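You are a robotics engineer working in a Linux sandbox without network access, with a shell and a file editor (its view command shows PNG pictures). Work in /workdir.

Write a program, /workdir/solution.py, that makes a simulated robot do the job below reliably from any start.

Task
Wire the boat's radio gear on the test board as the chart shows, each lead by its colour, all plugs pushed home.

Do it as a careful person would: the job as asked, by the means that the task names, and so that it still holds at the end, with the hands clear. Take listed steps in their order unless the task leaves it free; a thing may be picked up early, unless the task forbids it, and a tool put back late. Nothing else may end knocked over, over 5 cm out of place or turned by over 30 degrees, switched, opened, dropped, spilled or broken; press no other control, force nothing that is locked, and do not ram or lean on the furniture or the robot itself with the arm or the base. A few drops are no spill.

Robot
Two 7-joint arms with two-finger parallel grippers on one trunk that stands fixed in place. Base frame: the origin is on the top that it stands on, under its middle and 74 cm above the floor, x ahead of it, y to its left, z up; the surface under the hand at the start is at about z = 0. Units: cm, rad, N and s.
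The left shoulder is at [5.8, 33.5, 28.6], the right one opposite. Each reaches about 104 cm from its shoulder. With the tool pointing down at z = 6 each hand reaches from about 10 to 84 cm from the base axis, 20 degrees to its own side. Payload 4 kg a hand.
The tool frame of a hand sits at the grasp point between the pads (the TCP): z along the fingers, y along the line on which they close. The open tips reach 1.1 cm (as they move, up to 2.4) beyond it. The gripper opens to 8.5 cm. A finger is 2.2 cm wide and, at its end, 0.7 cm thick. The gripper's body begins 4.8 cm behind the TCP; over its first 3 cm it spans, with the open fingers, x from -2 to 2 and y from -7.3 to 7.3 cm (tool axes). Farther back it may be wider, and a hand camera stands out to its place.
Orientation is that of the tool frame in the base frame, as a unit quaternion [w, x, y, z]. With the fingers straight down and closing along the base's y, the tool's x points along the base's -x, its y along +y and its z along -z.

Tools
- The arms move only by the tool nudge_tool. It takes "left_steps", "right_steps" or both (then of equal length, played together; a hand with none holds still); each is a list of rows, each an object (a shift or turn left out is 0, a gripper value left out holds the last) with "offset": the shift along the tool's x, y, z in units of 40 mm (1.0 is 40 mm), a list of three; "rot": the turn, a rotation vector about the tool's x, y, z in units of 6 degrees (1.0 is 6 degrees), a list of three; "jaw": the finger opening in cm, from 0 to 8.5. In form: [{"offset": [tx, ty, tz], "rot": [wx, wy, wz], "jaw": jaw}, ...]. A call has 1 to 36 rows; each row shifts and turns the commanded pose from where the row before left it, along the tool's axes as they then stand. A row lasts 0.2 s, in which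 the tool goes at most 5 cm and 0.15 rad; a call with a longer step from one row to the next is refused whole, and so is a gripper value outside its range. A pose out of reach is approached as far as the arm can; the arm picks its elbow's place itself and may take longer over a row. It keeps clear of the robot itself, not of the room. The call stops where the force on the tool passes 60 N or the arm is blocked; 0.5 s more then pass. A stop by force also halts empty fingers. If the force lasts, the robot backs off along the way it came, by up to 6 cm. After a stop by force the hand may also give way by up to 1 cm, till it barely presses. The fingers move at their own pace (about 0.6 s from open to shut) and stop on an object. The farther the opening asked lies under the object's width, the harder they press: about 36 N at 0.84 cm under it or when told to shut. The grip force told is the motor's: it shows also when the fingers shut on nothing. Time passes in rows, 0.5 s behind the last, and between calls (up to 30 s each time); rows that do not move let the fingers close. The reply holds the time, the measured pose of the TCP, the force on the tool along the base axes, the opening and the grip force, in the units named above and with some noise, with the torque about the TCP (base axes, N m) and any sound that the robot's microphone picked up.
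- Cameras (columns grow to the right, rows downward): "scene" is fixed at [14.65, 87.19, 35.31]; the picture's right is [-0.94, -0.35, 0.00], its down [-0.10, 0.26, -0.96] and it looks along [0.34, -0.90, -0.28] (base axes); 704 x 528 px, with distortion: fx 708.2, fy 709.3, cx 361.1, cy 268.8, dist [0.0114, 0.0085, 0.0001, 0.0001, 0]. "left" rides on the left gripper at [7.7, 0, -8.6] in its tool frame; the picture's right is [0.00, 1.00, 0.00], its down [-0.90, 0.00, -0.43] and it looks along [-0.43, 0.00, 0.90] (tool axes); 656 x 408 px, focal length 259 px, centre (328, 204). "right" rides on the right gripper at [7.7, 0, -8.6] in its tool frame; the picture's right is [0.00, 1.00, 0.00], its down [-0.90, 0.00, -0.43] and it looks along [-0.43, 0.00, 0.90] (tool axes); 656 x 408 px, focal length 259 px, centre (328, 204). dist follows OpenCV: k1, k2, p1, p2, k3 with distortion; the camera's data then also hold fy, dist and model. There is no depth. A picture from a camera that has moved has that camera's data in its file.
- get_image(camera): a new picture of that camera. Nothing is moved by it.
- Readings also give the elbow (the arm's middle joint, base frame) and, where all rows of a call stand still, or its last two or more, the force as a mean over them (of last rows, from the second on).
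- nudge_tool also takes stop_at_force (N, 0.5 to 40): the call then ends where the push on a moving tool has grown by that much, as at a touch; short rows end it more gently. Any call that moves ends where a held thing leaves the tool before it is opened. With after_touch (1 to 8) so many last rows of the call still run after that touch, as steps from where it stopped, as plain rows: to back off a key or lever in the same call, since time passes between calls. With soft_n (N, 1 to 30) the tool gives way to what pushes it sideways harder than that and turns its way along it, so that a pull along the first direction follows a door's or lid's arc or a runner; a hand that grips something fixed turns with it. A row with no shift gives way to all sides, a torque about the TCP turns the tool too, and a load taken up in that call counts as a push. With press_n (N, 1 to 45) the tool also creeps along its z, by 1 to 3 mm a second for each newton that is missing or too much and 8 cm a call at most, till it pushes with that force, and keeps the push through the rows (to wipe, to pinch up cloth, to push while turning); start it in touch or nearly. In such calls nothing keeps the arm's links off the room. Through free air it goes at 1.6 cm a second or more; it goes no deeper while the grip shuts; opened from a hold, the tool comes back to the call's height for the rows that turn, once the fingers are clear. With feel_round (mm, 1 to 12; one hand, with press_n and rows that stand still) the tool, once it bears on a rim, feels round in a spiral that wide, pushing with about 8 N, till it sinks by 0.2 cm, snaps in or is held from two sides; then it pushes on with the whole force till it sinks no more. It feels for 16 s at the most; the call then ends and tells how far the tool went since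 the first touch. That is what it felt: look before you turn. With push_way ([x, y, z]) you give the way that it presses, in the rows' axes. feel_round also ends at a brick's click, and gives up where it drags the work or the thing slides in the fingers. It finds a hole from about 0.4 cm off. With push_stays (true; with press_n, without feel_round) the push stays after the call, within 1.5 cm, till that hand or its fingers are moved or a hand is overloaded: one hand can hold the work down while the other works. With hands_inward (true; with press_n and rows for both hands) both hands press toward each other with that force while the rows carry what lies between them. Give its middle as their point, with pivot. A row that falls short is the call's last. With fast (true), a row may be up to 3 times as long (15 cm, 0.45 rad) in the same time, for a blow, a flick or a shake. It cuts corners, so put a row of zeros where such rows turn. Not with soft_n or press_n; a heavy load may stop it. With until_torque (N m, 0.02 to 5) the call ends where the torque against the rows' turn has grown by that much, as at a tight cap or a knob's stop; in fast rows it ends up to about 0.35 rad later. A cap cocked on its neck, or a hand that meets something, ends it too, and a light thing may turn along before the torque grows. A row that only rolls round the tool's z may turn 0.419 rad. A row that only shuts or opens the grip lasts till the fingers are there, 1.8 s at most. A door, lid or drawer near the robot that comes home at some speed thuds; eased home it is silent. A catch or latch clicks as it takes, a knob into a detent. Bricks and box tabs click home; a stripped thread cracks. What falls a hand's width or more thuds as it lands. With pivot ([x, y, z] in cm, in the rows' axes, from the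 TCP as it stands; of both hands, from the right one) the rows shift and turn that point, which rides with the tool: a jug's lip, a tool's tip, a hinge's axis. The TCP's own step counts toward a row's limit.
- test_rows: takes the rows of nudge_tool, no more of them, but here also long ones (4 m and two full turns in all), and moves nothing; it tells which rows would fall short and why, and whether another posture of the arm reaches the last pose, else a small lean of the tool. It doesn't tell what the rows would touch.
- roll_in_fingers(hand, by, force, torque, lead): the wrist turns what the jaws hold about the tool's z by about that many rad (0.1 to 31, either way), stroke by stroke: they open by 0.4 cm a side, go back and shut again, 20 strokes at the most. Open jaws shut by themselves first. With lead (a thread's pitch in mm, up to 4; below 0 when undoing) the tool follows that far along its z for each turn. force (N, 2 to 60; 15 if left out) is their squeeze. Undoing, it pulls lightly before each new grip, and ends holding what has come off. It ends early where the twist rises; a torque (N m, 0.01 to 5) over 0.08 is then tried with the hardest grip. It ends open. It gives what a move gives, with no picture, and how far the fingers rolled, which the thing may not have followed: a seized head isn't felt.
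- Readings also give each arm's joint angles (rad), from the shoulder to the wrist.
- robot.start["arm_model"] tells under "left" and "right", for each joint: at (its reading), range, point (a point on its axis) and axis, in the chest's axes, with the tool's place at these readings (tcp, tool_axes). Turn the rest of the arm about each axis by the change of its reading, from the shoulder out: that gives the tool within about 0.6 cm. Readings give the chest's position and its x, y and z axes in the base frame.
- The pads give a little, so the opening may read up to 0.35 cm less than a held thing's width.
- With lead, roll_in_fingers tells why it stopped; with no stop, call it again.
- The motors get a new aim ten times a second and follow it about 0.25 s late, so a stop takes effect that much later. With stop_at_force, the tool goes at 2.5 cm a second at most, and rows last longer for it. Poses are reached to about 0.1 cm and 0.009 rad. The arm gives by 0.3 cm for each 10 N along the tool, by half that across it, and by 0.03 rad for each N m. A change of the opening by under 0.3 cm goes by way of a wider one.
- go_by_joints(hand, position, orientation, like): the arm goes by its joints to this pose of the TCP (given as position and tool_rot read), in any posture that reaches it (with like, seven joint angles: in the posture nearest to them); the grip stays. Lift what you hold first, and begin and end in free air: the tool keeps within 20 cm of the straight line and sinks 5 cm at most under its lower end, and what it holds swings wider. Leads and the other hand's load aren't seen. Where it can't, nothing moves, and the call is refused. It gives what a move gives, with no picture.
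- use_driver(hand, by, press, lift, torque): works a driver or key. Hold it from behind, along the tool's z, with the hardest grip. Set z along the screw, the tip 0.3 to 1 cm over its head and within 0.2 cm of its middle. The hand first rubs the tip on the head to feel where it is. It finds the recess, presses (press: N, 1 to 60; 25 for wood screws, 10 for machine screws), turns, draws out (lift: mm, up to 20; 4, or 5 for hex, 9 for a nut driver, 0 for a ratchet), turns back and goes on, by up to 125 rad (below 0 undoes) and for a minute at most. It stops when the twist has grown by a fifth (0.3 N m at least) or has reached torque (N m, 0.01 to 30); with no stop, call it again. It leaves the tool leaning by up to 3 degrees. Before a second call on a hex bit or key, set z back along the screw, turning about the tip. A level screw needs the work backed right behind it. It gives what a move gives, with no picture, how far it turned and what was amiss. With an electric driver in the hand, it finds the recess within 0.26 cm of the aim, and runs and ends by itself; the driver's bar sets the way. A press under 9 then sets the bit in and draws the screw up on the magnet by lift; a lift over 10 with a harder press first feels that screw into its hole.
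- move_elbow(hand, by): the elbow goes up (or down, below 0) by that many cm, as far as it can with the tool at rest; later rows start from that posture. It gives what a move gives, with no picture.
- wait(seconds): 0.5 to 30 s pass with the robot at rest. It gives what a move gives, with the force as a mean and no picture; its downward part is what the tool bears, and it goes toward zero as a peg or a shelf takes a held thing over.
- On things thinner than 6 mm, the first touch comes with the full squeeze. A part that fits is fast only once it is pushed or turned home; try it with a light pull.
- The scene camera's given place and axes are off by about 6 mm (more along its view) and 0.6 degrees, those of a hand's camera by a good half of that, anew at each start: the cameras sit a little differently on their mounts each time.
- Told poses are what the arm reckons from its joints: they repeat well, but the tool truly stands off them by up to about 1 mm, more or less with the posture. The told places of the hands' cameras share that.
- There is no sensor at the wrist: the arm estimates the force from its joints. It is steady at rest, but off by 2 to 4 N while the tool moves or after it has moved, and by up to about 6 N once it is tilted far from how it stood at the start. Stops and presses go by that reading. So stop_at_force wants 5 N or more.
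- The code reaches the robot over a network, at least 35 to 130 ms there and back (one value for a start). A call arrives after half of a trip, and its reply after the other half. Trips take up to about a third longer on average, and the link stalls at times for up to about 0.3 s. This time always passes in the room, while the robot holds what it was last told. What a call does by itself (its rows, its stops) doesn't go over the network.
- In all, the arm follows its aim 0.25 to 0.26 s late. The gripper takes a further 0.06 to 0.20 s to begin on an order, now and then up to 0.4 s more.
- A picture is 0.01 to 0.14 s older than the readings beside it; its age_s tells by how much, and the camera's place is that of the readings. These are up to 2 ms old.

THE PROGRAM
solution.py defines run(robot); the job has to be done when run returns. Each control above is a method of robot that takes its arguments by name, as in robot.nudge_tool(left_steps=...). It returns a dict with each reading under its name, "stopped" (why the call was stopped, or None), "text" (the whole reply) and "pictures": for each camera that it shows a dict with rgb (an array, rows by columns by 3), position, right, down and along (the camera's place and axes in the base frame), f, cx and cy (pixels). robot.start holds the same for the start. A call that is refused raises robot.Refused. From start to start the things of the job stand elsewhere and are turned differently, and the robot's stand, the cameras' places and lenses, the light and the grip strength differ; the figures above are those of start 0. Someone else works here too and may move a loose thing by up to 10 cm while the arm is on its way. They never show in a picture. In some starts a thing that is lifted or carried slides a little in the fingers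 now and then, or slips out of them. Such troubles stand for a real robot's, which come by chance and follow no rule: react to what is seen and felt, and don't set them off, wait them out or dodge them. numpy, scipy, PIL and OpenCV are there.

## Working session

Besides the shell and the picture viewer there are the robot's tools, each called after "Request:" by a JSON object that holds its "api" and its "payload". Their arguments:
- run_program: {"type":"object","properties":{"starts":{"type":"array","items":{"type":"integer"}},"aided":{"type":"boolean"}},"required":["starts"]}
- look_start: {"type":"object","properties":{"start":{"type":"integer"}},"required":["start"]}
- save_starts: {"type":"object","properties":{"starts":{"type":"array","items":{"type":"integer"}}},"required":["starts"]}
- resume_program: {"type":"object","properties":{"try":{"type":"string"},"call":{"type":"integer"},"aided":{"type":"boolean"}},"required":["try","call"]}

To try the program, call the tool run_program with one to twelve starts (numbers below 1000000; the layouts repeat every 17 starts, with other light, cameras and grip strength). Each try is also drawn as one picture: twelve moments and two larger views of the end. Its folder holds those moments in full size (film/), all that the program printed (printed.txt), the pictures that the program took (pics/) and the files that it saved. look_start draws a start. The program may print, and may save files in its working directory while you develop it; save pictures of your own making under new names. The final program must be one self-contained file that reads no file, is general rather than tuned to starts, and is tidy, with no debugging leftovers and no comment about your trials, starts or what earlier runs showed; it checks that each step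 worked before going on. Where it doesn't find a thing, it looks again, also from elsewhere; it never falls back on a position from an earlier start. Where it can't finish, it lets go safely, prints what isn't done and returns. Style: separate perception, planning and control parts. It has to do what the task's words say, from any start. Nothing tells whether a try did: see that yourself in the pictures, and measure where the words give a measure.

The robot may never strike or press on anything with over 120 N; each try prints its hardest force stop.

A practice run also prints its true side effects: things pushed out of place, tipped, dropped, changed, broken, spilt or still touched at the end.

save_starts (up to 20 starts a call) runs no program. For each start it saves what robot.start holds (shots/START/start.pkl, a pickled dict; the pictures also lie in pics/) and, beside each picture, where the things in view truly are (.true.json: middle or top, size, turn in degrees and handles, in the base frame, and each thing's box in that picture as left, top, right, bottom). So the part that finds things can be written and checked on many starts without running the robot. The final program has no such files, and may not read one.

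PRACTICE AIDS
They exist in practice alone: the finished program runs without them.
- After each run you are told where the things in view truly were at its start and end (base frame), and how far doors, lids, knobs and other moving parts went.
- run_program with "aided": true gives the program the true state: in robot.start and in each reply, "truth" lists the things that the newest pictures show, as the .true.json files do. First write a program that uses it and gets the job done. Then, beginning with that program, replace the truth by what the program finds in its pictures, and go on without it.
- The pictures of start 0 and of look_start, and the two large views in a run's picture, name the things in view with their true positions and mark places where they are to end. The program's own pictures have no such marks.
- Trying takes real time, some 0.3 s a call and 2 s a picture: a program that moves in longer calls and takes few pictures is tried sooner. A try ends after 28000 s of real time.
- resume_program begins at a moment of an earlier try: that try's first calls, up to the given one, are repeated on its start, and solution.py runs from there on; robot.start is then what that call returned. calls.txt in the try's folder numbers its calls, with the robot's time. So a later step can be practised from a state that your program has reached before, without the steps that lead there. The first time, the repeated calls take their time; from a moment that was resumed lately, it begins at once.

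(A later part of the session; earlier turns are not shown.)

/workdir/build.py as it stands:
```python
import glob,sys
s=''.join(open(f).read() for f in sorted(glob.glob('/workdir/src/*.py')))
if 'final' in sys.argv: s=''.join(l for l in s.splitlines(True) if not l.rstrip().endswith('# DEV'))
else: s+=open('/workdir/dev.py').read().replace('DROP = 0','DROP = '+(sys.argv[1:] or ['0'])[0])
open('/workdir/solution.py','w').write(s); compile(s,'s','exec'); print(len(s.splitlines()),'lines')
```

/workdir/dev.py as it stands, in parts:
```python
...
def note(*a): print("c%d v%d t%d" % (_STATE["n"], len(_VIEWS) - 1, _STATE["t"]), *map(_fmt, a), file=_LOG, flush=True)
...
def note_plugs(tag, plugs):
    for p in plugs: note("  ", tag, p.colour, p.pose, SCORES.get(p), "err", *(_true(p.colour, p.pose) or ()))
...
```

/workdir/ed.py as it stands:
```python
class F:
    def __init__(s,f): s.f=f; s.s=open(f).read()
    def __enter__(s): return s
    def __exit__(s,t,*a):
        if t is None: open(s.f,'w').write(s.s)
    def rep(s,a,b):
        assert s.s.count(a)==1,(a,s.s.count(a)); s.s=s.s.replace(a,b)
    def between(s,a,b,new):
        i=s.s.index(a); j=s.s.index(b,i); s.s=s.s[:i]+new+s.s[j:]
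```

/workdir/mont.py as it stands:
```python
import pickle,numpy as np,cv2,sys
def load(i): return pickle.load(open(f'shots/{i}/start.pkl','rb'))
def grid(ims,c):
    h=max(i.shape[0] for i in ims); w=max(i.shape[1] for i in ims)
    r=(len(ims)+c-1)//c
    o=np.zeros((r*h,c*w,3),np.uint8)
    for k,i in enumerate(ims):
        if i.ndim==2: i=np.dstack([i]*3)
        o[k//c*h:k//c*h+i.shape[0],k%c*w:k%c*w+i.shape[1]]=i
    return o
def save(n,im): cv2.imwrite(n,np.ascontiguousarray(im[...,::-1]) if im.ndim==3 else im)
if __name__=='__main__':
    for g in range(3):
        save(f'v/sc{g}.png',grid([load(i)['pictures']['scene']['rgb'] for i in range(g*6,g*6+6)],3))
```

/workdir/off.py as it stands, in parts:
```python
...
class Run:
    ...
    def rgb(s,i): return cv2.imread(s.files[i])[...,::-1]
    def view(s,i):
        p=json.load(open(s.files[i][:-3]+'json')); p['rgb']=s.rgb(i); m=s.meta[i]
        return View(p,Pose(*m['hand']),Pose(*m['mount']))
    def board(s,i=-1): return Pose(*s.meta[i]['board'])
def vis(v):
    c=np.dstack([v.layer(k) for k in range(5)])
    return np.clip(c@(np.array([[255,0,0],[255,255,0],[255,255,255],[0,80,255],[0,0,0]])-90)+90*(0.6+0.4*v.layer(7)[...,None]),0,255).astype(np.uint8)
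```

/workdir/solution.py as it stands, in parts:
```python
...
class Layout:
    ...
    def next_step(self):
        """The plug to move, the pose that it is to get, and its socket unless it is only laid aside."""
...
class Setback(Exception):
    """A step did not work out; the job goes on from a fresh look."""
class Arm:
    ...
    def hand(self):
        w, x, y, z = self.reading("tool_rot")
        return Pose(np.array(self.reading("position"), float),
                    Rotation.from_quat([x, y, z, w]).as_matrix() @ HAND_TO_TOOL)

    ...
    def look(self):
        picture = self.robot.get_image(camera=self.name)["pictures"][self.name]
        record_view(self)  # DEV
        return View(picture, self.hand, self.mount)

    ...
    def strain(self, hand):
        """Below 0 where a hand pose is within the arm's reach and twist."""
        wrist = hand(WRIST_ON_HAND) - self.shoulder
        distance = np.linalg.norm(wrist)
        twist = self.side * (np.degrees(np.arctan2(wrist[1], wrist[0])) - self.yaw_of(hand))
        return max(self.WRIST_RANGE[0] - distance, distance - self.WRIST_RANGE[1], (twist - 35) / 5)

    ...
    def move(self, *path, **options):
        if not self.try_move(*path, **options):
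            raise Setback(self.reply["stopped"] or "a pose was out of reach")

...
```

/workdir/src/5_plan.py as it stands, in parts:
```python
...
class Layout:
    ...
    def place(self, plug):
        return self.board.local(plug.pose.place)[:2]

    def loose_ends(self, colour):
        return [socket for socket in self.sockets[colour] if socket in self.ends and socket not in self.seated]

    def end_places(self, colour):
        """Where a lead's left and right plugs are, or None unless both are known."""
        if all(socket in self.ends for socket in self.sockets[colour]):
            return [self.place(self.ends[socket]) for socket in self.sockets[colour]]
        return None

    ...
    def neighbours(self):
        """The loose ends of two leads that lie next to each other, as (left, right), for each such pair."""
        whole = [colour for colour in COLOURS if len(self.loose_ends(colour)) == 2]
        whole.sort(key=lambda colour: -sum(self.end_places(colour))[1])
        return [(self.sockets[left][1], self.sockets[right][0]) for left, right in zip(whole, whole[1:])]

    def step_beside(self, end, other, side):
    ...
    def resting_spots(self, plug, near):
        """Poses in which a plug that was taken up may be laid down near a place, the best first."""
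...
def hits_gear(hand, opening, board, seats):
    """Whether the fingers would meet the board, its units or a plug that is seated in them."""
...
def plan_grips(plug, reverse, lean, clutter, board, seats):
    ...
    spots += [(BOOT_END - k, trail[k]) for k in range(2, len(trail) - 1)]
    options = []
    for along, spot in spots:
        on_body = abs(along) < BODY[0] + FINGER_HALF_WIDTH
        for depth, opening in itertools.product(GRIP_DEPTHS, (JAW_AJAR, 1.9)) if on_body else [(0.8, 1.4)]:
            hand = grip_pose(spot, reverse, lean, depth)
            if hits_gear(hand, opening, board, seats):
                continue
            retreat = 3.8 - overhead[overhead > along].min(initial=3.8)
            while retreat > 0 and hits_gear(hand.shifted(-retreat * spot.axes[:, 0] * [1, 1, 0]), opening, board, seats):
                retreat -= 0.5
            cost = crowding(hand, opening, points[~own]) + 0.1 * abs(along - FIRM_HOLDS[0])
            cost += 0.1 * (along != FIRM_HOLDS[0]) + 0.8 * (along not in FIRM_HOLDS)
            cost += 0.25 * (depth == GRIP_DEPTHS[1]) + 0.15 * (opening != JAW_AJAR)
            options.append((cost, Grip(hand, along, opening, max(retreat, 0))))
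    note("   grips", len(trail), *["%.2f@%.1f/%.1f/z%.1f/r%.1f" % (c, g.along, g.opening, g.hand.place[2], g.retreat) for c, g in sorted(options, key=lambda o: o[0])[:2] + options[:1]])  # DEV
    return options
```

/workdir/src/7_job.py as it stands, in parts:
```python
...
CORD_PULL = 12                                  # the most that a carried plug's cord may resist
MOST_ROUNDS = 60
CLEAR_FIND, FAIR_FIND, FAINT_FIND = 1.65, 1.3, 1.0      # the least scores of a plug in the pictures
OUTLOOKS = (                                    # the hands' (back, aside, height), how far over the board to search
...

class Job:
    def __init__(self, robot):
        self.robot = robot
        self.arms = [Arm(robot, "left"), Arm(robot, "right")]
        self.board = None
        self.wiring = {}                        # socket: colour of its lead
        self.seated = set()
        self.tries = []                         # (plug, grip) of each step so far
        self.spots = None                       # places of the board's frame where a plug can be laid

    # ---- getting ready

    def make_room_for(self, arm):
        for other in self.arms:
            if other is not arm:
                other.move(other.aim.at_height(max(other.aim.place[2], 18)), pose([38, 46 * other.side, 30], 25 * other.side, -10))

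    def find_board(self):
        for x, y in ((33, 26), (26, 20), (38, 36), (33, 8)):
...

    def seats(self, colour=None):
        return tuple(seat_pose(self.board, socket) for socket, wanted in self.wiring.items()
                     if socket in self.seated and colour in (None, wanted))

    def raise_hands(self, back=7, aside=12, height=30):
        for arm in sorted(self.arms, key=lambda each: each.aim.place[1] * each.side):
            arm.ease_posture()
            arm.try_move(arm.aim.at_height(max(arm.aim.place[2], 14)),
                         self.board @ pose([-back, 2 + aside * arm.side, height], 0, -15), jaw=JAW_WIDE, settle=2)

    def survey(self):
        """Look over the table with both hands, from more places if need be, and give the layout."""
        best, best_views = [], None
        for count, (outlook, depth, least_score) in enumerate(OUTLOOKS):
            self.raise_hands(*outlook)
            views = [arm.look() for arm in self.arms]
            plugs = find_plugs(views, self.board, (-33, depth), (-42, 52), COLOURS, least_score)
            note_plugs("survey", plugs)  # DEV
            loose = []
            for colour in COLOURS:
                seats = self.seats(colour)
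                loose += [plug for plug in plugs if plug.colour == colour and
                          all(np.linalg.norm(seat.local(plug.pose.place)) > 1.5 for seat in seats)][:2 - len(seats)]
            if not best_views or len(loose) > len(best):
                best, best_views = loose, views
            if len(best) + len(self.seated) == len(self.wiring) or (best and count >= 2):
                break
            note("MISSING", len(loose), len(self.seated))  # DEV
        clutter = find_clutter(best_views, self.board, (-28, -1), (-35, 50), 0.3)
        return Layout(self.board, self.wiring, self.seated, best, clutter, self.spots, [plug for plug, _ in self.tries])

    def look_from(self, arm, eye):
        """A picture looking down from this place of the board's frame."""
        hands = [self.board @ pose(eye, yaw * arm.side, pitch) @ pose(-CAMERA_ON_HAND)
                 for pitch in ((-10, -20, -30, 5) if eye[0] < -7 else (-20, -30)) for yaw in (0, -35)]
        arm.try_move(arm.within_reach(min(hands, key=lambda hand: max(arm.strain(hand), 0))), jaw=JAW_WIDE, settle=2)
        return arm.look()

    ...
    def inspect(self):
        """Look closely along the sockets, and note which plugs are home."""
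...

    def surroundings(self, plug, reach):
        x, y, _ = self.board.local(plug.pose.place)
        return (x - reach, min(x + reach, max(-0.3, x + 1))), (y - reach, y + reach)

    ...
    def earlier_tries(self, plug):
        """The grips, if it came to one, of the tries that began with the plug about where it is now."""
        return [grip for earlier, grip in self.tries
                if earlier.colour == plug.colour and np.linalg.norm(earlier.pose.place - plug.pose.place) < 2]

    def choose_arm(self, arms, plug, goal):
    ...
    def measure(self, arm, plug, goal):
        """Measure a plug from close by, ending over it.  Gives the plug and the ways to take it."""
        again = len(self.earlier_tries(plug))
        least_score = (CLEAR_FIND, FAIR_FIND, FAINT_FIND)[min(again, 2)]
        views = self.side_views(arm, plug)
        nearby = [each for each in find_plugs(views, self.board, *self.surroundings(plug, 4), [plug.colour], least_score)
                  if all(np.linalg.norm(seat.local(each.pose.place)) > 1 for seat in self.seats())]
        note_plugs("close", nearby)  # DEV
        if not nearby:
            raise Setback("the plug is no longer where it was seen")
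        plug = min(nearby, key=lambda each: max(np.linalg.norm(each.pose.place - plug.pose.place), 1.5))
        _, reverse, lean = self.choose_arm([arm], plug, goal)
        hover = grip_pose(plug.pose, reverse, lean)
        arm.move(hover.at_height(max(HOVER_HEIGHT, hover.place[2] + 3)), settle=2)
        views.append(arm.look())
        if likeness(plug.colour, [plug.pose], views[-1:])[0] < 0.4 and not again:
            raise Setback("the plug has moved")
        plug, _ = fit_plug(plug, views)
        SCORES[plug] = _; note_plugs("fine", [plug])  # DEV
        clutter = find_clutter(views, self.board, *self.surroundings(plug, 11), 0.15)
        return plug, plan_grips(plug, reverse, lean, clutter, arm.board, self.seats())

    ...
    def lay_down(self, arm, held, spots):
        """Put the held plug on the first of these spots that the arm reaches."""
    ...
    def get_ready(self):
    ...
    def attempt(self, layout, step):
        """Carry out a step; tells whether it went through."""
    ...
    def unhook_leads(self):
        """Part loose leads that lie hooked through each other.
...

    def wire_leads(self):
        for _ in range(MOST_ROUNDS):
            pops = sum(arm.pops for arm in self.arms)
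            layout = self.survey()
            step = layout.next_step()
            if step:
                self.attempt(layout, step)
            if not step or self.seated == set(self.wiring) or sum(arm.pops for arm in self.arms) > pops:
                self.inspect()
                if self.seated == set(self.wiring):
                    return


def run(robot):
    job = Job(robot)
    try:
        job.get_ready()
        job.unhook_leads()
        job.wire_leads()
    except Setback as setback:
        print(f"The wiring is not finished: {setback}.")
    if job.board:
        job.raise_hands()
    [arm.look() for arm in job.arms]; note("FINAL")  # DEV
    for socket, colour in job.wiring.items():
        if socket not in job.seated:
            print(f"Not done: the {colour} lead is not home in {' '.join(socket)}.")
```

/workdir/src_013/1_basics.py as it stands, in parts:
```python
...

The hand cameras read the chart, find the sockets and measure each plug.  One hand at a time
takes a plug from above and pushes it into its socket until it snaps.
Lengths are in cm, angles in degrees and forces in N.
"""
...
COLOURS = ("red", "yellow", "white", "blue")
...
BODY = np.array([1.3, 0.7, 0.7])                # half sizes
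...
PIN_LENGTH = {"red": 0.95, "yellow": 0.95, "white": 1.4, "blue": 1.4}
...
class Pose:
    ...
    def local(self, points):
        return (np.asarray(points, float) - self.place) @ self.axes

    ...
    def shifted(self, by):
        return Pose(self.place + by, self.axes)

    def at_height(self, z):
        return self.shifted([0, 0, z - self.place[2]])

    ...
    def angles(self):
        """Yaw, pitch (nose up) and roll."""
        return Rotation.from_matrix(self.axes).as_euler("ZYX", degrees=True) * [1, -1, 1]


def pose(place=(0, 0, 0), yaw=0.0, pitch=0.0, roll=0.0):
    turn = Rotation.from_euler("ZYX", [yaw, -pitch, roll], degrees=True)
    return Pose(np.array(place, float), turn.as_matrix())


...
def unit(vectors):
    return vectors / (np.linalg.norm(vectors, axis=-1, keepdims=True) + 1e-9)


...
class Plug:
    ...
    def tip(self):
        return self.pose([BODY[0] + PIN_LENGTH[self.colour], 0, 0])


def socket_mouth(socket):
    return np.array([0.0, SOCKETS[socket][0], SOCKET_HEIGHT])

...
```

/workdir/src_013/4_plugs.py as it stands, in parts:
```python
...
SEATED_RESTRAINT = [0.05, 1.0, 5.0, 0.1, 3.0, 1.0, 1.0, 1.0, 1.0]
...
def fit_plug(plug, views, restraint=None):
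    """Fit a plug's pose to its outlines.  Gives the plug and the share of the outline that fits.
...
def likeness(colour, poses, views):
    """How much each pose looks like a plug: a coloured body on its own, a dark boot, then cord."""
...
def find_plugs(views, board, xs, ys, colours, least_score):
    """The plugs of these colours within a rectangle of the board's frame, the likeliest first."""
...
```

```bash
cd /workdir && cat > t.py <<'EOF'
from off import *
r=Run('014_start203')
vs=[r.view(i) for i in (59,60)]
save('v/a.png',grid([v.rgb.astype(np.uint8) for v in vs]+[vis(v) for v in vs],2))
b=r.board(59); b=pose(b.place*[1,1,0],b.angles[0])
x,y,_=b.local([27.79,23.47,.92])
P=find_plugs(vs,b,(x-4,x+4),(y-4,y+4),['yellow'],0.5); note_plugs('x',P)
p,f=fit_plug(Plug('yellow',pose([27.79,23.47,.92],83.7)),vs); note(p.pose,f,likeness('yellow',[p.pose],vs))
EOF
python3 t.py
```

```text
c0 v-1 t0 <28.24 23.49 -0.48|87.9 22.0 -3.1> 0.51 [1.80]
```

View /workdir/v/a.png

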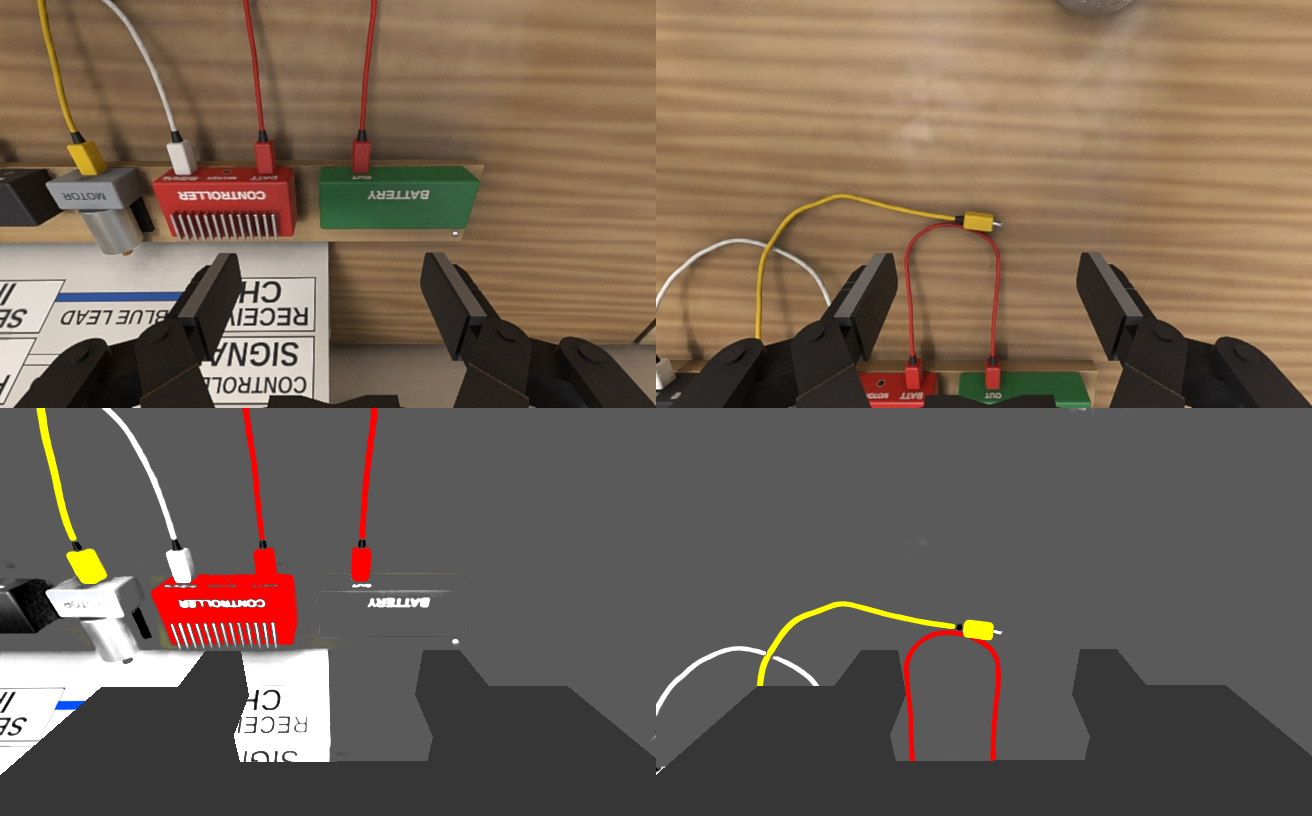

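```bash
cd /workdir && cat > /tmp/e.py <<'EOF'
import sys; sys.path.insert(0,'/workdir')
from ed import F
with F('src/7_job.py') as f:
    f.rep('''                 for pitch in ((-10, -20, -30, 5) if eye[0] < -7 else (-20, -30)) for yaw in (0, -35)]''',
          '''                 for pitch in ((-10, -20, -30) if eye[0] < -7 else (-20, -30)) for yaw in (0, -35)]''')
    f.rep('MOST_ROUNDS = 60\n','MOST_ROUNDS = 60                                # of looking and moving one plug\nMOST_IDLE_ROUNDS = 4                            # in a row, with no plug found to move\n')
    i=f.s.index('    def wire_leads(self):')
    f.s=f.s[:i]+'''    def wire_leads(self):
        """Move one plug after another, until all are seen to be home."""
        idle_rounds = pops_checked = 0
        for _ in range(MOST_ROUNDS):
            idle_rounds += 1
            try:
                layout = self.survey()
                step = layout.next_step()
                if step:
                    idle_rounds = 0
                    self.attempt(layout, step)
                pops = sum(arm.pops for arm in self.arms)
                if not step or not self.open_sockets() or pops > pops_checked:
                    self.inspect()
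                    pops_checked = pops
                    if not self.open_sockets():
                        return
            except Setback as setback:
                note("SETBACK", setback)  # DEV
                print(f"The board needs another look: {setback}.")
            if idle_rounds >= MOST_IDLE_ROUNDS:
                raise Setback("the remaining plugs were not found")
        raise Setback("too many steps have failed")

    def withdraw(self):
        """Take both hands up and away from the gear."""
        try:
            self.raise_hands()
        except Setback as setback:
            print(f"The hands could not be taken clear: {setback}.")


def run(robot):
    job = Job(robot)
    try:
        job.get_ready()
        job.unhook_leads()
        job.wire_leads()
    except Setback as setback:
        print(f"The wiring is not finished: {setback}.")
        for socket in job.open_sockets():
            print(f"Not done: the {job.wiring[socket]} lead is not home in {' '.join(socket)}.")
    if job.board:
        job.withdraw()
    [arm.look() for arm in job.arms]; note("FINAL")  # DEV
'''
    f.rep('''    def seats(self, colour=None):
''','''    def open_sockets(self):
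        """The sockets of the chart that have no plug home yet."""
        return [socket for socket in self.wiring if socket not in self.seated]

    def seats(self, colour=None):
        """The poses of the plugs that are home, of one lead or of all."""
''')
EOF
python3 /tmp/e.py && python3 build.py final && awk 'length>120{print FILENAME":"FNR": "length": "$0}' solution.py; grep -n "note\|SCORES\|DEV\|record_view" solution.py; python3 -m pyflakes solution.py 2>&1 | head; python3 - <<'EOF'
import re,collections
s=open('/workdir/solution.py').read()
names=set(re.findall(r'^\s*(?:def|class) (\w+)',s,re.M))|set(re.findall(r'\b[A-Z][A-Z_]{3,}\b',s))|set(re.findall(r'self\.(\w+)',s))
print([n for n in names if len(re.findall(r'\b%s\b'%n,s))<2])
EOF
```

```text
1367 lines
solution.py:605: 122:     seen, fit = max((fit_plug(Plug(colour, seat @ pose([-gap, 0, 0])), views, SEATED_RESTRAINT) for gap in (0, 0.6, 1.2)),
solution.py:671: 127:         around = [self.end_places(colour) for colour in COLOURS if colour != plug.colour and len(self.loose_ends(colour)) == 2]
solution.py:831: 121:             while retreat > 0 and hits_gear(hand.shifted(-retreat * spot.axes[:, 0] * [1, 1, 0]), opening, board, seats):
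solution.py:1003: 131:                 other.move(other.aim.at_height(max(other.aim.place[2], 18)), pose([38, 46 * other.side, 30], 25 * other.side, -10))
solution.py:1147: 121:         nearby = [each for each in find_plugs(views, self.board, *self.surroundings(plug, 4), [plug.colour], least_score)
solution.py:1167: 126:         costs = [cost + 0.6 * np.sum(abs(tried - grip.along) < 0.7) + max(arm.strain(grip.hand), 0) for cost, grip in options]
solution.py:1258: 121:         """Take a plug to its goal: a socket or a spot on the table.  Failing that, lay it where it is easier to take."""
solution.py:1271: 122:                 self.lay_down(arm, held, layout.resting_spots(plug, here + unit(toward) * min(np.linalg.norm(toward), 8)))
1108:        """Look closely along the sockets, and note which plugs are home."""
python3.13: No module named pyflakes
['SERVO', 'run', 'LEAD', 'RETR_EXTERNAL', 'MORPH_CLOSE', 'INTER_LINEAR', '__call__', 'SIGNAL', 'BATT', '__matmul__', 'BATTERY', 'CHAIN_APPROX_NONE']
```

```bash
cd /workdir && cat > /tmp/e.py <<'EOF'
import sys; sys.path.insert(0,'/workdir')
from ed import F
with F('src/1_basics.py') as f:
    f.rep('''The hand cameras read the chart, find the sockets and measure each plug.  One hand at a time
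takes a plug from above and pushes it into its socket until it snaps.
''','''The hand cameras find the sockets, read the chart and measure each plug.  One hand at a time takes
a plug from above and pushes it into its socket until it snaps, in an order that keeps the cords
from tangling.  Every step begins with a fresh look, and at the end each plug is seen to be home.

''')
with F('src/4_plugs.py') as f:
    f.rep('''    seen, fit = max((fit_plug(Plug(colour, seat @ pose([-gap, 0, 0])), views, SEATED_RESTRAINT) for gap in (0, 0.6, 1.2)),
                    key=lambda result: result[1])
''','''    guesses = [Plug(colour, seat @ pose([-gap, 0, 0])) for gap in (0, 0.6, 1.2)]
    seen, fit = max((fit_plug(guess, views, SEATED_RESTRAINT) for guess in guesses), key=lambda result: result[1])
''')
with F('src/5_plan.py') as f:
    f.rep('''        around = [self.end_places(colour) for colour in COLOURS if colour != plug.colour and len(self.loose_ends(colour)) == 2]
''','''        around = [self.end_places(colour) for colour in self.loose_leads() if colour != plug.colour]
''')
    f.rep('''    def end_places(self, colour):
''','''    def loose_leads(self):
        return [colour for colour in COLOURS if len(self.loose_ends(colour)) == 2]

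    def end_places(self, colour):
''')
    f.rep('''        whole = [colour for colour in COLOURS if len(self.loose_ends(colour)) == 2]
        whole.sort(key=lambda colour: -sum(self.end_places(colour))[1])
        return [(self.sockets[left][1], self.sockets[right][0]) for left, right in zip(whole, whole[1:])]
''','''        leads = sorted(self.loose_leads(), key=lambda colour: -sum(self.end_places(colour))[1])
        return [(self.sockets[left][1], self.sockets[right][0]) for left, right in zip(leads, leads[1:])]
''')
    f.rep('''            retreat = 3.8 - overhead[overhead > along].min(initial=3.8)
            while retreat > 0 and hits_gear(hand.shifted(-retreat * spot.axes[:, 0] * [1, 1, 0]), opening, board, seats):
''','''            retreat = 3.8 - overhead[overhead > along].min(initial=3.8)
            backward = -spot.axes[:, 0] * [1, 1, 0]
            while retreat > 0 and hits_gear(hand.shifted(backward * retreat), opening, board, seats):
''')
with F('src/7_job.py') as f:
    f.rep('''    def make_room_for(self, arm):
        for other in self.arms:
            if other is not arm:
                other.move(other.aim.at_height(max(other.aim.place[2], 18)), pose([38, 46 * other.side, 30], 25 * other.side, -10))
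''','''    def make_room_for(self, arm):
        """Take the other hand up and out to its own side."""
        other = next(each for each in self.arms if each is not arm)
        aside = pose([38, 46 * other.side, 30], 25 * other.side, -10)
        other.move(other.aim.at_height(max(other.aim.place[2], 18)), aside)
''')
    f.rep('''        nearby = [each for each in find_plugs(views, self.board, *self.surroundings(plug, 4), [plug.colour], least_score)
                  if all(np.linalg.norm(seat.local(each.pose.place)) > 1 for seat in self.seats())]
''','''        nearby = find_plugs(views, self.board, *self.surroundings(plug, 4), [plug.colour], least_score)
        nearby = [each for each in nearby if all(each.distance(seat) > 1 for seat in self.seats())]
''')
    f.rep('''                loose += [plug for plug in plugs if plug.colour == colour and
                          all(np.linalg.norm(seat.local(plug.pose.place)) > 1.5 for seat in seats)][:2 - len(seats)]
''','''                loose += [plug for plug in plugs if plug.colour == colour and
                          all(plug.distance(seat) > 1.5 for seat in seats)][:2 - len(seats)]
''')
    f.rep('''                if earlier.colour == plug.colour and np.linalg.norm(earlier.pose.place - plug.pose.place) < 2]
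''','''                if earlier.colour == plug.colour and plug.distance(earlier.pose) < 2]
''')
    f.rep('''max(np.linalg.norm(each.pose.place - plug.pose.place), 1.5))''','''max(each.distance(plug.pose), 1.5))''')
    f.rep('''        costs = [cost + 0.6 * np.sum(abs(tried - grip.along) < 0.7) + max(arm.strain(grip.hand), 0) for cost, grip in options]
''','''        costs = [cost + 0.6 * np.sum(abs(tried - grip.along) < 0.7) + max(arm.strain(grip.hand), 0)
                 for cost, grip in options]
''')
    f.rep('''        """Take a plug to its goal: a socket or a spot on the table.  Failing that, lay it where it is easier to take."""
''','''        """Take a plug to its goal: a socket or a spot on the table.

        A plug that can't be pushed home as it is held is laid where it is easier to take.
        """
''')
    f.rep('''                self.lay_down(arm, held, layout.resting_spots(plug, here + unit(toward) * min(np.linalg.norm(toward), 8)))
''','''                nearer = here + unit(toward) * min(np.linalg.norm(toward), 8)
                self.lay_down(arm, held, layout.resting_spots(plug, nearer))
''')
    f.rep('''class Job:
''','''class Job:
    """Looks, plans and moves in turn, and keeps what is known of the board and the leads."""

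''')
    f.rep('''    def surroundings(self, plug, reach):
''','''    def surroundings(self, plug, reach):
        """The ranges of x and y round a plug in the board's frame, short of the units."""
''')
with F('src/1_basics.py') as f:
    f.rep('''        return self.pose([BODY[0] + PIN_LENGTH[self.colour], 0, 0])
''','''        return self.pose([BODY[0] + PIN_LENGTH[self.colour], 0, 0])

    def distance(self, frame):
        return np.linalg.norm(self.pose.place - frame.place)
''')
EOF
python3 /tmp/e.py && python3 build.py final && awk 'length>120{print FILENAME":"FNR": "length": "$0}' solution.py; sed -n '975,1380p' solution.py | grep -n "" | sed -n '1,60p' >/dev/null; python3 build.py
```

```text
1384 lines
1471 lines
```

Request:
{"api": "run_program", "payload": {"starts": [212,213,214,215,216,1237,40218,777219,5320,90321,123422,654323], "aided": false}}

```text
start 212: the program ran to its end; ended at 491 s after 276 calls; force stops 0; side effects: none; picture: runs/015_start212/film.png
truly, at the start (base frame, cm): red lead middle [25.9, 13.4, 0.3]; red plug middle [34.9, 18.9, 0.7], turned -84.0 degrees; red plug middle [35.9, 9.9, 0.7], turned -84.0 degrees; yellow lead middle [29.6, 28.3, 0.3]; yellow plug middle [38.3, 34.5, 0.7], turned -80.0 degrees; yellow plug middle [39.9, 25.6, 0.7], turned -80.0 degrees; white lead middle [18.7, -1.5, 0.3]; white plug middle [27.8, 5.8, 0.7], turned -82.0 degrees; white plug middle [29.4, -6.1, 0.7], turned -82.0 degrees; blue lead middle [22.5, -19.7, 0.3]; blue plug middle [29.3, -11.3, 0.7], turned -63.0 degrees; blue plug middle [33.4, -19.3, 0.7], turned -63.0 degrees; wiring chart middle [63.5, 5.1, 13.3], turned -92.0 degrees; lantern glazing middle [38.0, -42.5, 2.0], turned -90.0 degrees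; chimney pot middle [46.0, -45.5, 0.9], turned -90.0 degrees; wide tower ring middle [28.0, -42.0, 1.6], turned -90.0 degrees
truly, at the end (base frame, cm): red lead middle [34.1, 19.1, 1.8]; red plug middle [43.2, 25.0, 3.0], turned -90.0 degrees; red plug middle [43.2, 17.0, 3.0], turned -90.0 degrees; yellow lead middle [33.9, 8.4, 1.6]; yellow plug middle [43.2, 13.5, 3.0], turned -90.0 degrees; yellow plug middle [43.2, 2.0, 3.0], turned -90.0 degrees; white lead middle [34.2, 0.5, 1.4]; white plug middle [43.4, 10.0, 3.0], turned -90.0 degrees; white plug middle [43.4, -9.0, 3.0], turned -90.0 degrees; blue lead middle [34.0, -12.6, 1.5]; blue plug middle [43.4, -5.7, 3.0], turned -90.0 degrees; blue plug middle [43.4, -19.8, 3.0], turned -90.0 degrees; wiring chart middle [63.5, 5.1, 13.3], turned -92.0 degrees; lantern glazing middle [38.0, -42.5, 2.0], turned -90.0 degrees

start 213: the program ran to its end; ended at 550 s after 299 calls; force stops 0; side effects: none; picture: runs/015_start213/film.png
truly, at the start (base frame, cm): red lead middle [23.6, -1.4, 0.6]; red plug middle [27.7, 8.7, 0.7], turned -46.0 degrees; red plug middle [33.4, 1.7, 0.7], turned -45.0 degrees; yellow lead middle [22.9, 20.9, 0.3]; yellow plug middle [31.9, 26.5, 0.7], turned -84.0 degrees; yellow plug middle [32.9, 17.5, 0.7], turned -84.0 degrees; white lead middle [21.8, -7.6, 0.3]; white plug middle [33.5, -8.6, 0.7], turned -125.0 degrees; white plug middle [26.4, -18.3, 0.7], turned -126.0 degrees; blue lead middle [20.3, -33.0, 0.3]; blue plug middle [29.9, -28.1, 0.7], turned -87.0 degrees; blue plug middle [30.3, -37.0, 0.7], turned -87.0 degrees; wiring chart middle [59.4, -0.8, 13.3], turned -91.0 degrees; lantern glazing middle [33.0, -52.5, 2.0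], turned -90.0 degrees; chimney pot middle [41.0, -55.5, 0.9], turned -90.0 degrees
truly, at the end (base frame, cm): red lead middle [29.1, 9.0, 1.9]; red plug middle [38.1, 15.0, 3.0], turned -90.0 degrees; red plug middle [38.2, 7.0, 3.0], turned -90.0 degrees; yellow lead middle [28.9, -1.6, 1.6]; yellow plug middle [38.2, 3.5, 3.0], turned -90.0 degrees; yellow plug middle [38.2, -8.0, 3.0], turned -90.0 degrees; white lead middle [29.2, -9.5, 1.4]; white plug middle [38.4, 0.0, 3.0], turned -90.0 degrees; white plug middle [38.4, -19.0, 3.0], turned -89.0 degrees; blue lead middle [29.0, -22.7, 1.5]; blue plug middle [38.4, -15.7, 3.0], turned -90.0 degrees; blue plug middle [38.4, -29.8, 3.0], turned -90.0 degrees; wiring chart middle [59.4, -0.8, 13.3], turned -91.0 degrees; lantern glazing middle [33.0, -52.5, 2.0], turned -90.0 degrees

start 214: the program ran to its end; ended at 539 s after 312 calls; force stops 0; side effects: none; picture: runs/015_start214/film.png
truly, at the start (base frame, cm): red lead middle [26.7, 12.4, 0.3]; red plug middle [36.9, 15.2, 0.7], turned -100.0 degrees; red plug middle [35.4, 6.3, 0.7], turned -100.0 degrees; yellow lead middle [29.0, 27.3, 0.3]; yellow plug middle [39.3, 29.7, 0.7], turned -102.0 degrees; yellow plug middle [37.5, 20.9, 0.7], turned -102.0 degrees; white lead middle [26.6, -8.1, 0.3]; white plug middle [34.7, 0.3, 0.7], turned -75.0 degrees; white plug middle [37.8, -11.2, 0.7], turned -75.0 degrees; blue lead middle [19.8, -14.4, 0.4]; blue plug middle [29.2, -9.0, 0.7], turned -84.0 degrees; blue plug middle [30.0, -18.0, 0.7], turned -84.0 degrees; wiring chart middle [64.6, -0.3, 13.3], turned -90.0 degrees; lantern glazing middle [38.0, -47.5, 2.0], turned -90.0 degrees
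truly, at the end (base frame, cm): red lead middle [34.1, 14.0, 1.9]; red plug middle [43.2, 20.0, 3.0], turned -90.0 degrees; red plug middle [43.2, 12.0, 3.0], turned -90.0 degrees; yellow lead middle [33.9, 3.4, 1.6]; yellow plug middle [43.2, 8.5, 3.1], turned -90.0 degrees; yellow plug middle [43.2, -3.0, 3.0], turned -90.0 degrees; white lead middle [34.2, -4.5, 1.5]; white plug middle [43.4, 5.0, 3.0], turned -90.0 degrees; white plug middle [43.4, -14.0, 3.0], turned -90.0 degrees; blue lead middle [34.0, -17.8, 1.4]; blue plug middle [43.4, -10.7, 3.0], turned -90.0 degrees; blue plug middle [43.4, -24.8, 3.0], turned -90.0 degrees; wiring chart middle [64.6, -0.3, 13.3], turned -90.0 degrees; lantern glazing middle [38.0, -47.5, 2.0], turned -90.0 degrees

start 215: the program ran to its end; ended at 503 s after 277 calls; force stops 0; side effects: none; picture: runs/015_start215/film.png
truly, at the start (base frame, cm): red lead middle [19.4, 13.1, 0.4]; red plug middle [27.6, 19.9, 0.7], turned -76.0 degrees; red plug middle [29.8, 11.1, 0.7], turned -76.0 degrees; yellow lead middle [25.5, 21.6, 0.3]; yellow plug middle [35.4, 25.4, 0.7], turned -94.0 degrees; yellow plug middle [34.8, 16.4, 0.7], turned -94.0 degrees; white lead middle [21.5, -0.1, 0.3]; white plug middle [32.9, 2.4, 0.7], turned -108.0 degrees; white plug middle [29.1, -9.0, 0.7], turned -108.0 degrees; blue lead middle [19.0, -26.0, 0.3]; blue plug middle [25.9, -17.7, 0.7], turned -64.0 degrees; blue plug middle [29.9, -25.9, 0.7], turned -64.0 degrees; wiring chart middle [58.7, 9.4, 13.3], turned -91.0 degrees
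truly, at the end (base frame, cm): red lead middle [28.7, 21.0, 1.5]; red plug middle [38.2, 25.0, 3.0], turned -90.0 degrees; red plug middle [38.2, 17.0, 3.0], turned -90.0 degrees; yellow lead middle [28.8, 7.9, 1.6]; yellow plug middle [38.2, 13.5, 3.0], turned -90.0 degrees; yellow plug middle [38.1, 2.0, 3.1], turned -90.0 degrees; white lead middle [29.2, 0.5, 1.4]; white plug middle [38.4, 10.0, 3.0], turned -90.0 degrees; white plug middle [38.4, -9.0, 3.0], turned -89.0 degrees; blue lead middle [29.0, -12.7, 1.6]; blue plug middle [38.4, -5.7, 3.0], turned -90.0 degrees; blue plug middle [38.4, -19.8, 3.0], turned -90.0 degrees; wiring chart middle [58.7, 9.4, 13.3], turned -91.0 degrees; lantern glazing middle [33.0, -42.5, 2.0], turned -90.0 degrees

start 216: the program ran to its end; ended at 497 s after 277 calls; force stops 0; side effects: none; picture: runs/015_start216/film.png
truly, at the start (base frame, cm): red lead middle [24.6, 2.2, 0.3]; red plug middle [34.1, 6.9, 0.7], turned -89.0 degrees; red plug middle [34.3, -2.1, 0.7], turned -89.0 degrees; yellow lead middle [29.2, 17.5, 0.3]; yellow plug middle [38.5, 22.5, 0.7], turned -87.0 degrees; yellow plug middle [39.0, 13.5, 0.7], turned -87.0 degrees; white lead middle [24.9, -16.7, 0.3]; white plug middle [31.2, -6.8, 0.7], turned -64.0 degrees; white plug middle [36.5, -17.6, 0.7], turned -64.0 degrees; blue lead middle [27.2, -27.5, 0.3]; blue plug middle [38.0, -27.1, 0.7], turned -112.0 degrees; blue plug middle [34.6, -35.4, 0.7], turned -112.0 degrees; wiring chart middle [64.5, -3.7, 13.3], turned -89.0 degrees; lantern glazing middle [38.0, -52.5, 2.0], turned -90.0 degrees; chimney pot middle [46.0, -55.5, 0.9], turned -90.0 degrees; wide tower ring middle [28.0, -52.0, 1.6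], turned -90.0 degrees
truly, at the end (base frame, cm): red lead middle [34.1, 9.0, 1.7]; red plug middle [43.2, 15.0, 3.0], turned -90.0 degrees; red plug middle [43.2, 7.0, 3.0], turned -90.0 degrees; yellow lead middle [33.9, -1.6, 1.6]; yellow plug middle [43.2, 3.5, 3.0], turned -90.0 degrees; yellow plug middle [43.2, -8.0, 3.0], turned -90.0 degrees; white lead middle [34.2, -9.5, 1.4]; white plug middle [43.4, 0.0, 3.0], turned -90.0 degrees; white plug middle [43.4, -19.0, 3.0], turned -90.0 degrees; blue lead middle [34.0, -22.7, 1.6]; blue plug middle [43.4, -15.7, 3.0], turned -90.0 degrees; blue plug middle [43.4, -29.8, 3.0], turned -90.0 degrees; wiring chart middle [64.5, -3.7, 13.3], turned -89.0 degrees; lantern glazing middle [38.0, -52.5, 2.0], turned -90.0 degrees

start 1237: the program ran to its end; ended at 479 s after 274 calls; force stops 0; side effects: none; picture: runs/015_start1237/film.png
truly, at the start (base frame, cm): red lead middle [28.0, 1.8, 0.3]; red plug middle [37.0, 7.5, 0.7], turned -83.0 degrees; red plug middle [38.1, -1.4, 0.7], turned -83.0 degrees; yellow lead middle [28.4, 21.9, 0.3]; yellow plug middle [38.9, 22.9, 0.7], turned -110.0 degrees; yellow plug middle [35.9, 14.4, 0.7], turned -110.0 degrees; white lead middle [17.2, -5.0, 0.3]; white plug middle [27.2, 1.1, 0.7], turned -89.0 degrees; white plug middle [27.3, -10.9, 0.7], turned -89.0 degrees; blue lead middle [22.7, -22.8, 0.3]; blue plug middle [30.3, -15.2, 0.7], turned -69.0 degrees; blue plug middle [33.5, -23.6, 0.7], turned -69.0 degrees; wiring chart middle [63.9, -4.0, 13.3], turned -90.0 degrees
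truly, at the end (base frame, cm): red lead middle [34.1, 9.1, 1.8]; red plug middle [43.2, 15.0, 3.0], turned -90.0 degrees; red plug middle [43.2, 7.0, 3.0], turned -90.0 degrees; yellow lead middle [33.9, -1.5, 1.6]; yellow plug middle [43.2, 3.5, 3.0], turned -90.0 degrees; yellow plug middle [43.2, -8.0, 3.0], turned -90.0 degrees; white lead middle [34.2, -9.5, 1.5]; white plug middle [43.4, 0.0, 3.0], turned -90.0 degrees; white plug middle [43.4, -19.0, 3.0], turned -90.0 degrees; blue lead middle [34.0, -22.7, 1.4]; blue plug middle [43.4, -15.7, 3.0], turned -90.0 degrees; blue plug middle [43.4, -29.8, 3.0], turned -90.0 degrees; wiring chart middle [63.9, -4.0, 13.3], turned -90.0 degrees; lantern glazing middle [38.0, -52.5, 2.0], turned -90.0 degrees

start 40218: the program ran to its end; ended at 498 s after 274 calls; force stops 0; side effects: none; picture: runs/015_start40218/film.png
truly, at the start (base frame, cm): red lead middle [28.0, 1.8, 0.3]; red plug middle [37.0, 7.5, 0.7], turned -83.0 degrees; red plug middle [38.1, -1.4, 0.7], turned -83.0 degrees; yellow lead middle [28.4, 21.9, 0.3]; yellow plug middle [38.9, 22.9, 0.7], turned -110.0 degrees; yellow plug middle [35.9, 14.4, 0.7], turned -110.0 degrees; white lead middle [17.2, -5.0, 0.3]; white plug middle [27.2, 1.1, 0.7], turned -89.0 degrees; white plug middle [27.3, -10.9, 0.7], turned -89.0 degrees; blue lead middle [22.7, -22.8, 0.3]; blue plug middle [30.3, -15.2, 0.7], turned -69.0 degrees; blue plug middle [33.5, -23.6, 0.7], turned -69.0 degrees; wiring chart middle [63.9, -4.0, 13.3], turned -90.0 degrees
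truly, at the end (base frame, cm): red lead middle [34.1, 9.0, 1.8]; red plug middle [43.2, 15.0, 3.0], turned -90.0 degrees; red plug middle [43.2, 7.0, 3.0], turned -90.0 degrees; yellow lead middle [33.9, -1.6, 1.6]; yellow plug middle [43.2, 3.5, 3.0], turned -90.0 degrees; yellow plug middle [43.2, -8.0, 3.0], turned -90.0 degrees; white lead middle [34.2, -9.5, 1.5]; white plug middle [43.4, 0.0, 3.0], turned -90.0 degrees; white plug middle [43.4, -19.0, 3.0], turned -90.0 degrees; blue lead middle [34.0, -22.7, 1.4]; blue plug middle [43.4, -15.7, 3.0], turned -91.0 degrees; blue plug middle [43.4, -29.8, 3.0], turned -90.0 degrees; wiring chart middle [63.9, -4.0, 13.3], turned -90.0 degrees; lantern glazing middle [38.0, -52.5, 2.0], turned -90.0 degrees

start 777219: the program ran to its end; ended at 497 s after 274 calls; force stops 0; side effects: none; picture: runs/015_start777219/film.png
truly, at the start (base frame, cm): red lead middle [28.0, 1.8, 0.3]; red plug middle [37.0, 7.5, 0.7], turned -83.0 degrees; red plug middle [38.1, -1.4, 0.7], turned -83.0 degrees; yellow lead middle [28.4, 21.9, 0.3]; yellow plug middle [38.9, 22.9, 0.7], turned -110.0 degrees; yellow plug middle [35.9, 14.4, 0.7], turned -110.0 degrees; white lead middle [17.2, -5.0, 0.3]; white plug middle [27.2, 1.1, 0.7], turned -89.0 degrees; white plug middle [27.3, -10.9, 0.7], turned -89.0 degrees; blue lead middle [22.7, -22.8, 0.3]; blue plug middle [30.3, -15.2, 0.7], turned -69.0 degrees; blue plug middle [33.5, -23.6, 0.7], turned -69.0 degrees; wiring chart middle [63.9, -4.0, 13.3], turned -90.0 degrees; lantern glazing middle [38.0, -52.5, 2.0], turned -90.0 degrees; chimney pot middle [46.0, -55.5, 0.9], turned -90.0 degrees
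truly, at the end (base frame, cm): red lead middle [34.1, 9.0, 1.8]; red plug middle [43.2, 15.0, 3.0], turned -90.0 degrees; red plug middle [43.2, 7.0, 3.0], turned -90.0 degrees; yellow lead middle [33.9, -1.6, 1.6]; yellow plug middle [43.2, 3.5, 3.0], turned -90.0 degrees; yellow plug middle [43.2, -8.0, 3.0], turned -90.0 degrees; white lead middle [34.2, -9.5, 1.5]; white plug middle [43.4, 0.0, 3.0], turned -90.0 degrees; white plug middle [43.4, -19.0, 3.0], turned -90.0 degrees; blue lead middle [34.0, -22.7, 1.4]; blue plug middle [43.4, -15.7, 3.0], turned -91.0 degrees; blue plug middle [43.4, -29.8, 3.0], turned -90.0 degrees; wiring chart middle [63.9, -4.0, 13.3], turned -90.0 degrees; lantern glazing middle [38.0, -52.5, 2.0], turned -90.0 degrees

start 5320: the program ran to its end; ended at 537 s after 296 calls; force stops 0; side effects: none; picture: runs/015_start5320/film.png
truly, at the start (base frame, cm): red lead middle [25.0, 13.5, 0.3]; red plug middle [34.2, 18.9, 0.7], turned -85.0 degrees; red plug middle [35.0, 9.9, 0.7], turned -85.0 degrees; yellow lead middle [19.7, 18.0, 0.4]; yellow plug middle [28.9, 23.2, 0.7], turned -85.0 degrees; yellow plug middle [29.5, 14.1, 0.7], turned -86.0 degrees; white lead middle [20.6, -1.3, 0.3]; white plug middle [30.6, 4.8, 0.7], turned -90.0 degrees; white plug middle [30.7, -7.2, 0.7], turned -90.0 degrees; blue lead middle [26.2, -15.3, 0.3]; blue plug middle [36.7, -17.6, 0.7], turned -127.0 degrees; blue plug middle [31.4, -24.8, 0.7], turned -127.0 degrees; wiring chart middle [63.4, 1.3, 13.3], turned -89.0 degrees
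truly, at the end (base frame, cm): red lead middle [33.7, 21.0, 1.5]; red plug middle [43.2, 25.0, 3.0], turned -90.0 degrees; red plug middle [43.2, 17.0, 3.0], turned -90.0 degrees; yellow lead middle [33.8, 7.7, 1.6]; yellow plug middle [43.2, 13.5, 3.0], turned -89.0 degrees; yellow plug middle [43.2, 2.0, 3.0], turned -90.0 degrees; white lead middle [34.2, 0.5, 1.4]; white plug middle [43.4, 10.0, 3.0], turned -90.0 degrees; white plug middle [43.4, -9.0, 3.0], turned -90.0 degrees; blue lead middle [34.0, -12.7, 1.6]; blue plug middle [43.4, -5.7, 3.0], turned -90.0 degrees; blue plug middle [43.4, -19.8, 3.0], turned -90.0 degrees; wiring chart middle [63.4, 1.3, 13.3], turned -89.0 degrees; lantern glazing middle [38.0, -42.5, 2.0], turned -90.0 degrees

start 90321: the program ran to its end; ended at 677 s after 386 calls; force stops 0; side effects: none; picture: runs/015_start90321/film.png
truly, at the start (base frame, cm): red lead middle [29.0, 14.0, 0.3]; red plug middle [38.3, 19.2, 0.7], turned -86.0 degrees; red plug middle [38.9, 10.2, 0.7], turned -86.0 degrees; yellow lead middle [25.7, 31.0, 0.3]; yellow plug middle [35.9, 33.9, 0.7], turned -99.0 degrees; yellow plug middle [34.4, 25.0, 0.7], turned -99.0 degrees; white lead middle [22.5, -4.8, 0.4]; white plug middle [31.5, 3.1, 0.7], turned -78.0 degrees; white plug middle [33.2, -8.5, 0.7], turned -75.0 degrees; blue lead middle [23.6, -12.7, 0.4]; blue plug middle [34.1, -14.6, 0.7], turned -123.0 degrees; blue plug middle [29.5, -21.7, 0.7], turned -123.0 degrees; wiring chart middle [63.7, 17.3, 13.3], turned -91.0 degrees
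truly, at the end (base frame, cm): red lead middle [33.8, 19.5, 1.5]; red plug middle [43.0, 24.9, 3.0], turned -87.0 degrees; red plug middle [43.1, 17.0, 2.9], turned -90.0 degrees; yellow lead middle [33.9, 7.7, 1.6]; yellow plug middle [43.2, 13.5, 3.0], turned -90.0 degrees; yellow plug middle [43.2, 2.0, 3.0], turned -90.0 degrees; white lead middle [34.2, 0.5, 1.4]; white plug middle [43.4, 10.0, 3.0], turned -90.0 degrees; white plug middle [43.4, -9.0, 3.0], turned -89.0 degrees; blue lead middle [34.0, -12.7, 1.5]; blue plug middle [43.4, -5.7, 3.0], turned -90.0 degrees; blue plug middle [43.4, -19.8, 3.0], turned -90.0 degrees; wiring chart middle [63.7, 17.3, 13.3], turned -91.0 degrees; lantern glazing middle [38.0, -42.5, 2.0], turned -90.0 degrees

start 123422: the program ran to its end; ended at 399 s after 236 calls; force stops 0; side effects: none; picture: runs/015_start123422/film.png
truly, at the start (base frame, cm): red lead middle [28.2, 12.6, 0.3]; red plug middle [38.0, 16.7, 0.7], turned -92.0 degrees; red plug middle [37.6, 7.7, 0.7], turned -92.0 degrees; yellow lead middle [23.4, 22.8, 0.4]; yellow plug middle [34.0, 22.6, 0.7], turned -116.0 degrees; yellow plug middle [30.0, 14.6, 0.7], turned -117.0 degrees; white lead middle [21.3, -3.7, 0.3]; white plug middle [33.0, -4.2, 0.7], turned -123.0 degrees; white plug middle [26.4, -14.3, 0.7], turned -123.0 degrees; blue lead middle [24.5, -25.8, 0.3]; blue plug middle [35.1, -23.5, 0.7], turned -103.0 degrees; blue plug middle [33.1, -32.3, 0.7], turned -103.0 degrees; wiring chart middle [64.2, -6.2, 13.3], turned -90.0 degrees; lantern glazing middle [38.0, -52.5, 2.0], turned -90.0 degrees; chimney pot middle [46.0, -55.5, 0.9], turned -90.0 degrees
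truly, at the end (base frame, cm): red lead middle [33.7, 10.9, 1.5]; red plug middle [43.2, 15.0, 3.0], turned -90.0 degrees; red plug middle [43.2, 7.0, 3.0], turned -90.0 degrees; yellow lead middle [33.9, -2.3, 1.5]; yellow plug middle [43.2, 3.5, 3.0], turned -90.0 degrees; yellow plug middle [43.2, -8.0, 3.0], turned -90.0 degrees; white lead middle [34.2, -9.5, 1.4]; white plug middle [43.4, 0.0, 3.0], turned -90.0 degrees; white plug middle [43.4, -19.0, 3.0], turned -89.0 degrees; blue lead middle [34.0, -22.7, 1.5]; blue plug middle [43.4, -15.7, 3.0], turned -90.0 degrees; blue plug middle [43.4, -29.8, 3.0], turned -90.0 degrees; wiring chart middle [64.2, -6.2, 13.3], turned -90.0 degrees; lantern glazing middle [38.0, -52.5, 2.0], turned -90.0 degrees

start 654323: the program ran to its end; ended at 579 s after 334 calls; force stops 0; side effects: none; picture: runs/015_start654323/film.png
truly, at the start (base frame, cm): red lead middle [26.7, 12.4, 0.3]; red plug middle [36.9, 15.2, 0.7], turned -100.0 degrees; red plug middle [35.4, 6.3, 0.7], turned -100.0 degrees; yellow lead middle [29.0, 27.3, 0.3]; yellow plug middle [39.3, 29.7, 0.7], turned -102.0 degrees; yellow plug middle [37.5, 20.9, 0.7], turned -102.0 degrees; white lead middle [26.6, -8.1, 0.3]; white plug middle [34.7, 0.4, 0.7], turned -75.0 degrees; white plug middle [37.8, -11.2, 0.7], turned -75.0 degrees; blue lead middle [19.8, -14.4, 0.4]; blue plug middle [29.2, -9.0, 0.7], turned -84.0 degrees; blue plug middle [30.0, -18.0, 0.7], turned -84.0 degrees; wiring chart middle [64.6, -0.3, 13.3], turned -90.0 degrees; lantern glazing middle [38.0, -47.5, 2.0], turned -90.0 degrees; wide tower ring middle [28.0, -47.0, 1.6], turned -90.0 degrees; chimney pot middle [46.0,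 -50.5, 0.9], turned -90.0 degrees
truly, at the end (base frame, cm): red lead middle [34.1, 14.0, 1.8]; red plug middle [43.2, 20.0, 3.0], turned -90.0 degrees; red plug middle [43.2, 12.0, 3.0], turned -90.0 degrees; yellow lead middle [33.9, 3.4, 1.6]; yellow plug middle [43.2, 8.5, 3.0], turned -90.0 degrees; yellow plug middle [43.2, -3.0, 3.0], turned -90.0 degrees; white lead middle [34.2, -4.6, 1.5]; white plug middle [43.4, 5.0, 3.0], turned -90.0 degrees; white plug middle [43.4, -14.0, 3.0], turned -90.0 degrees; blue lead middle [34.0, -17.7, 1.4]; blue plug middle [43.4, -10.7, 3.0], turned -91.0 degrees; blue plug middle [43.4, -24.8, 3.0], turned -90.0 degrees; wiring chart middle [64.6, -0.3, 13.3], turned -90.0 degrees; lantern glazing middle [38.0, -47.5, 2.0], turned -90.0 degrees
```

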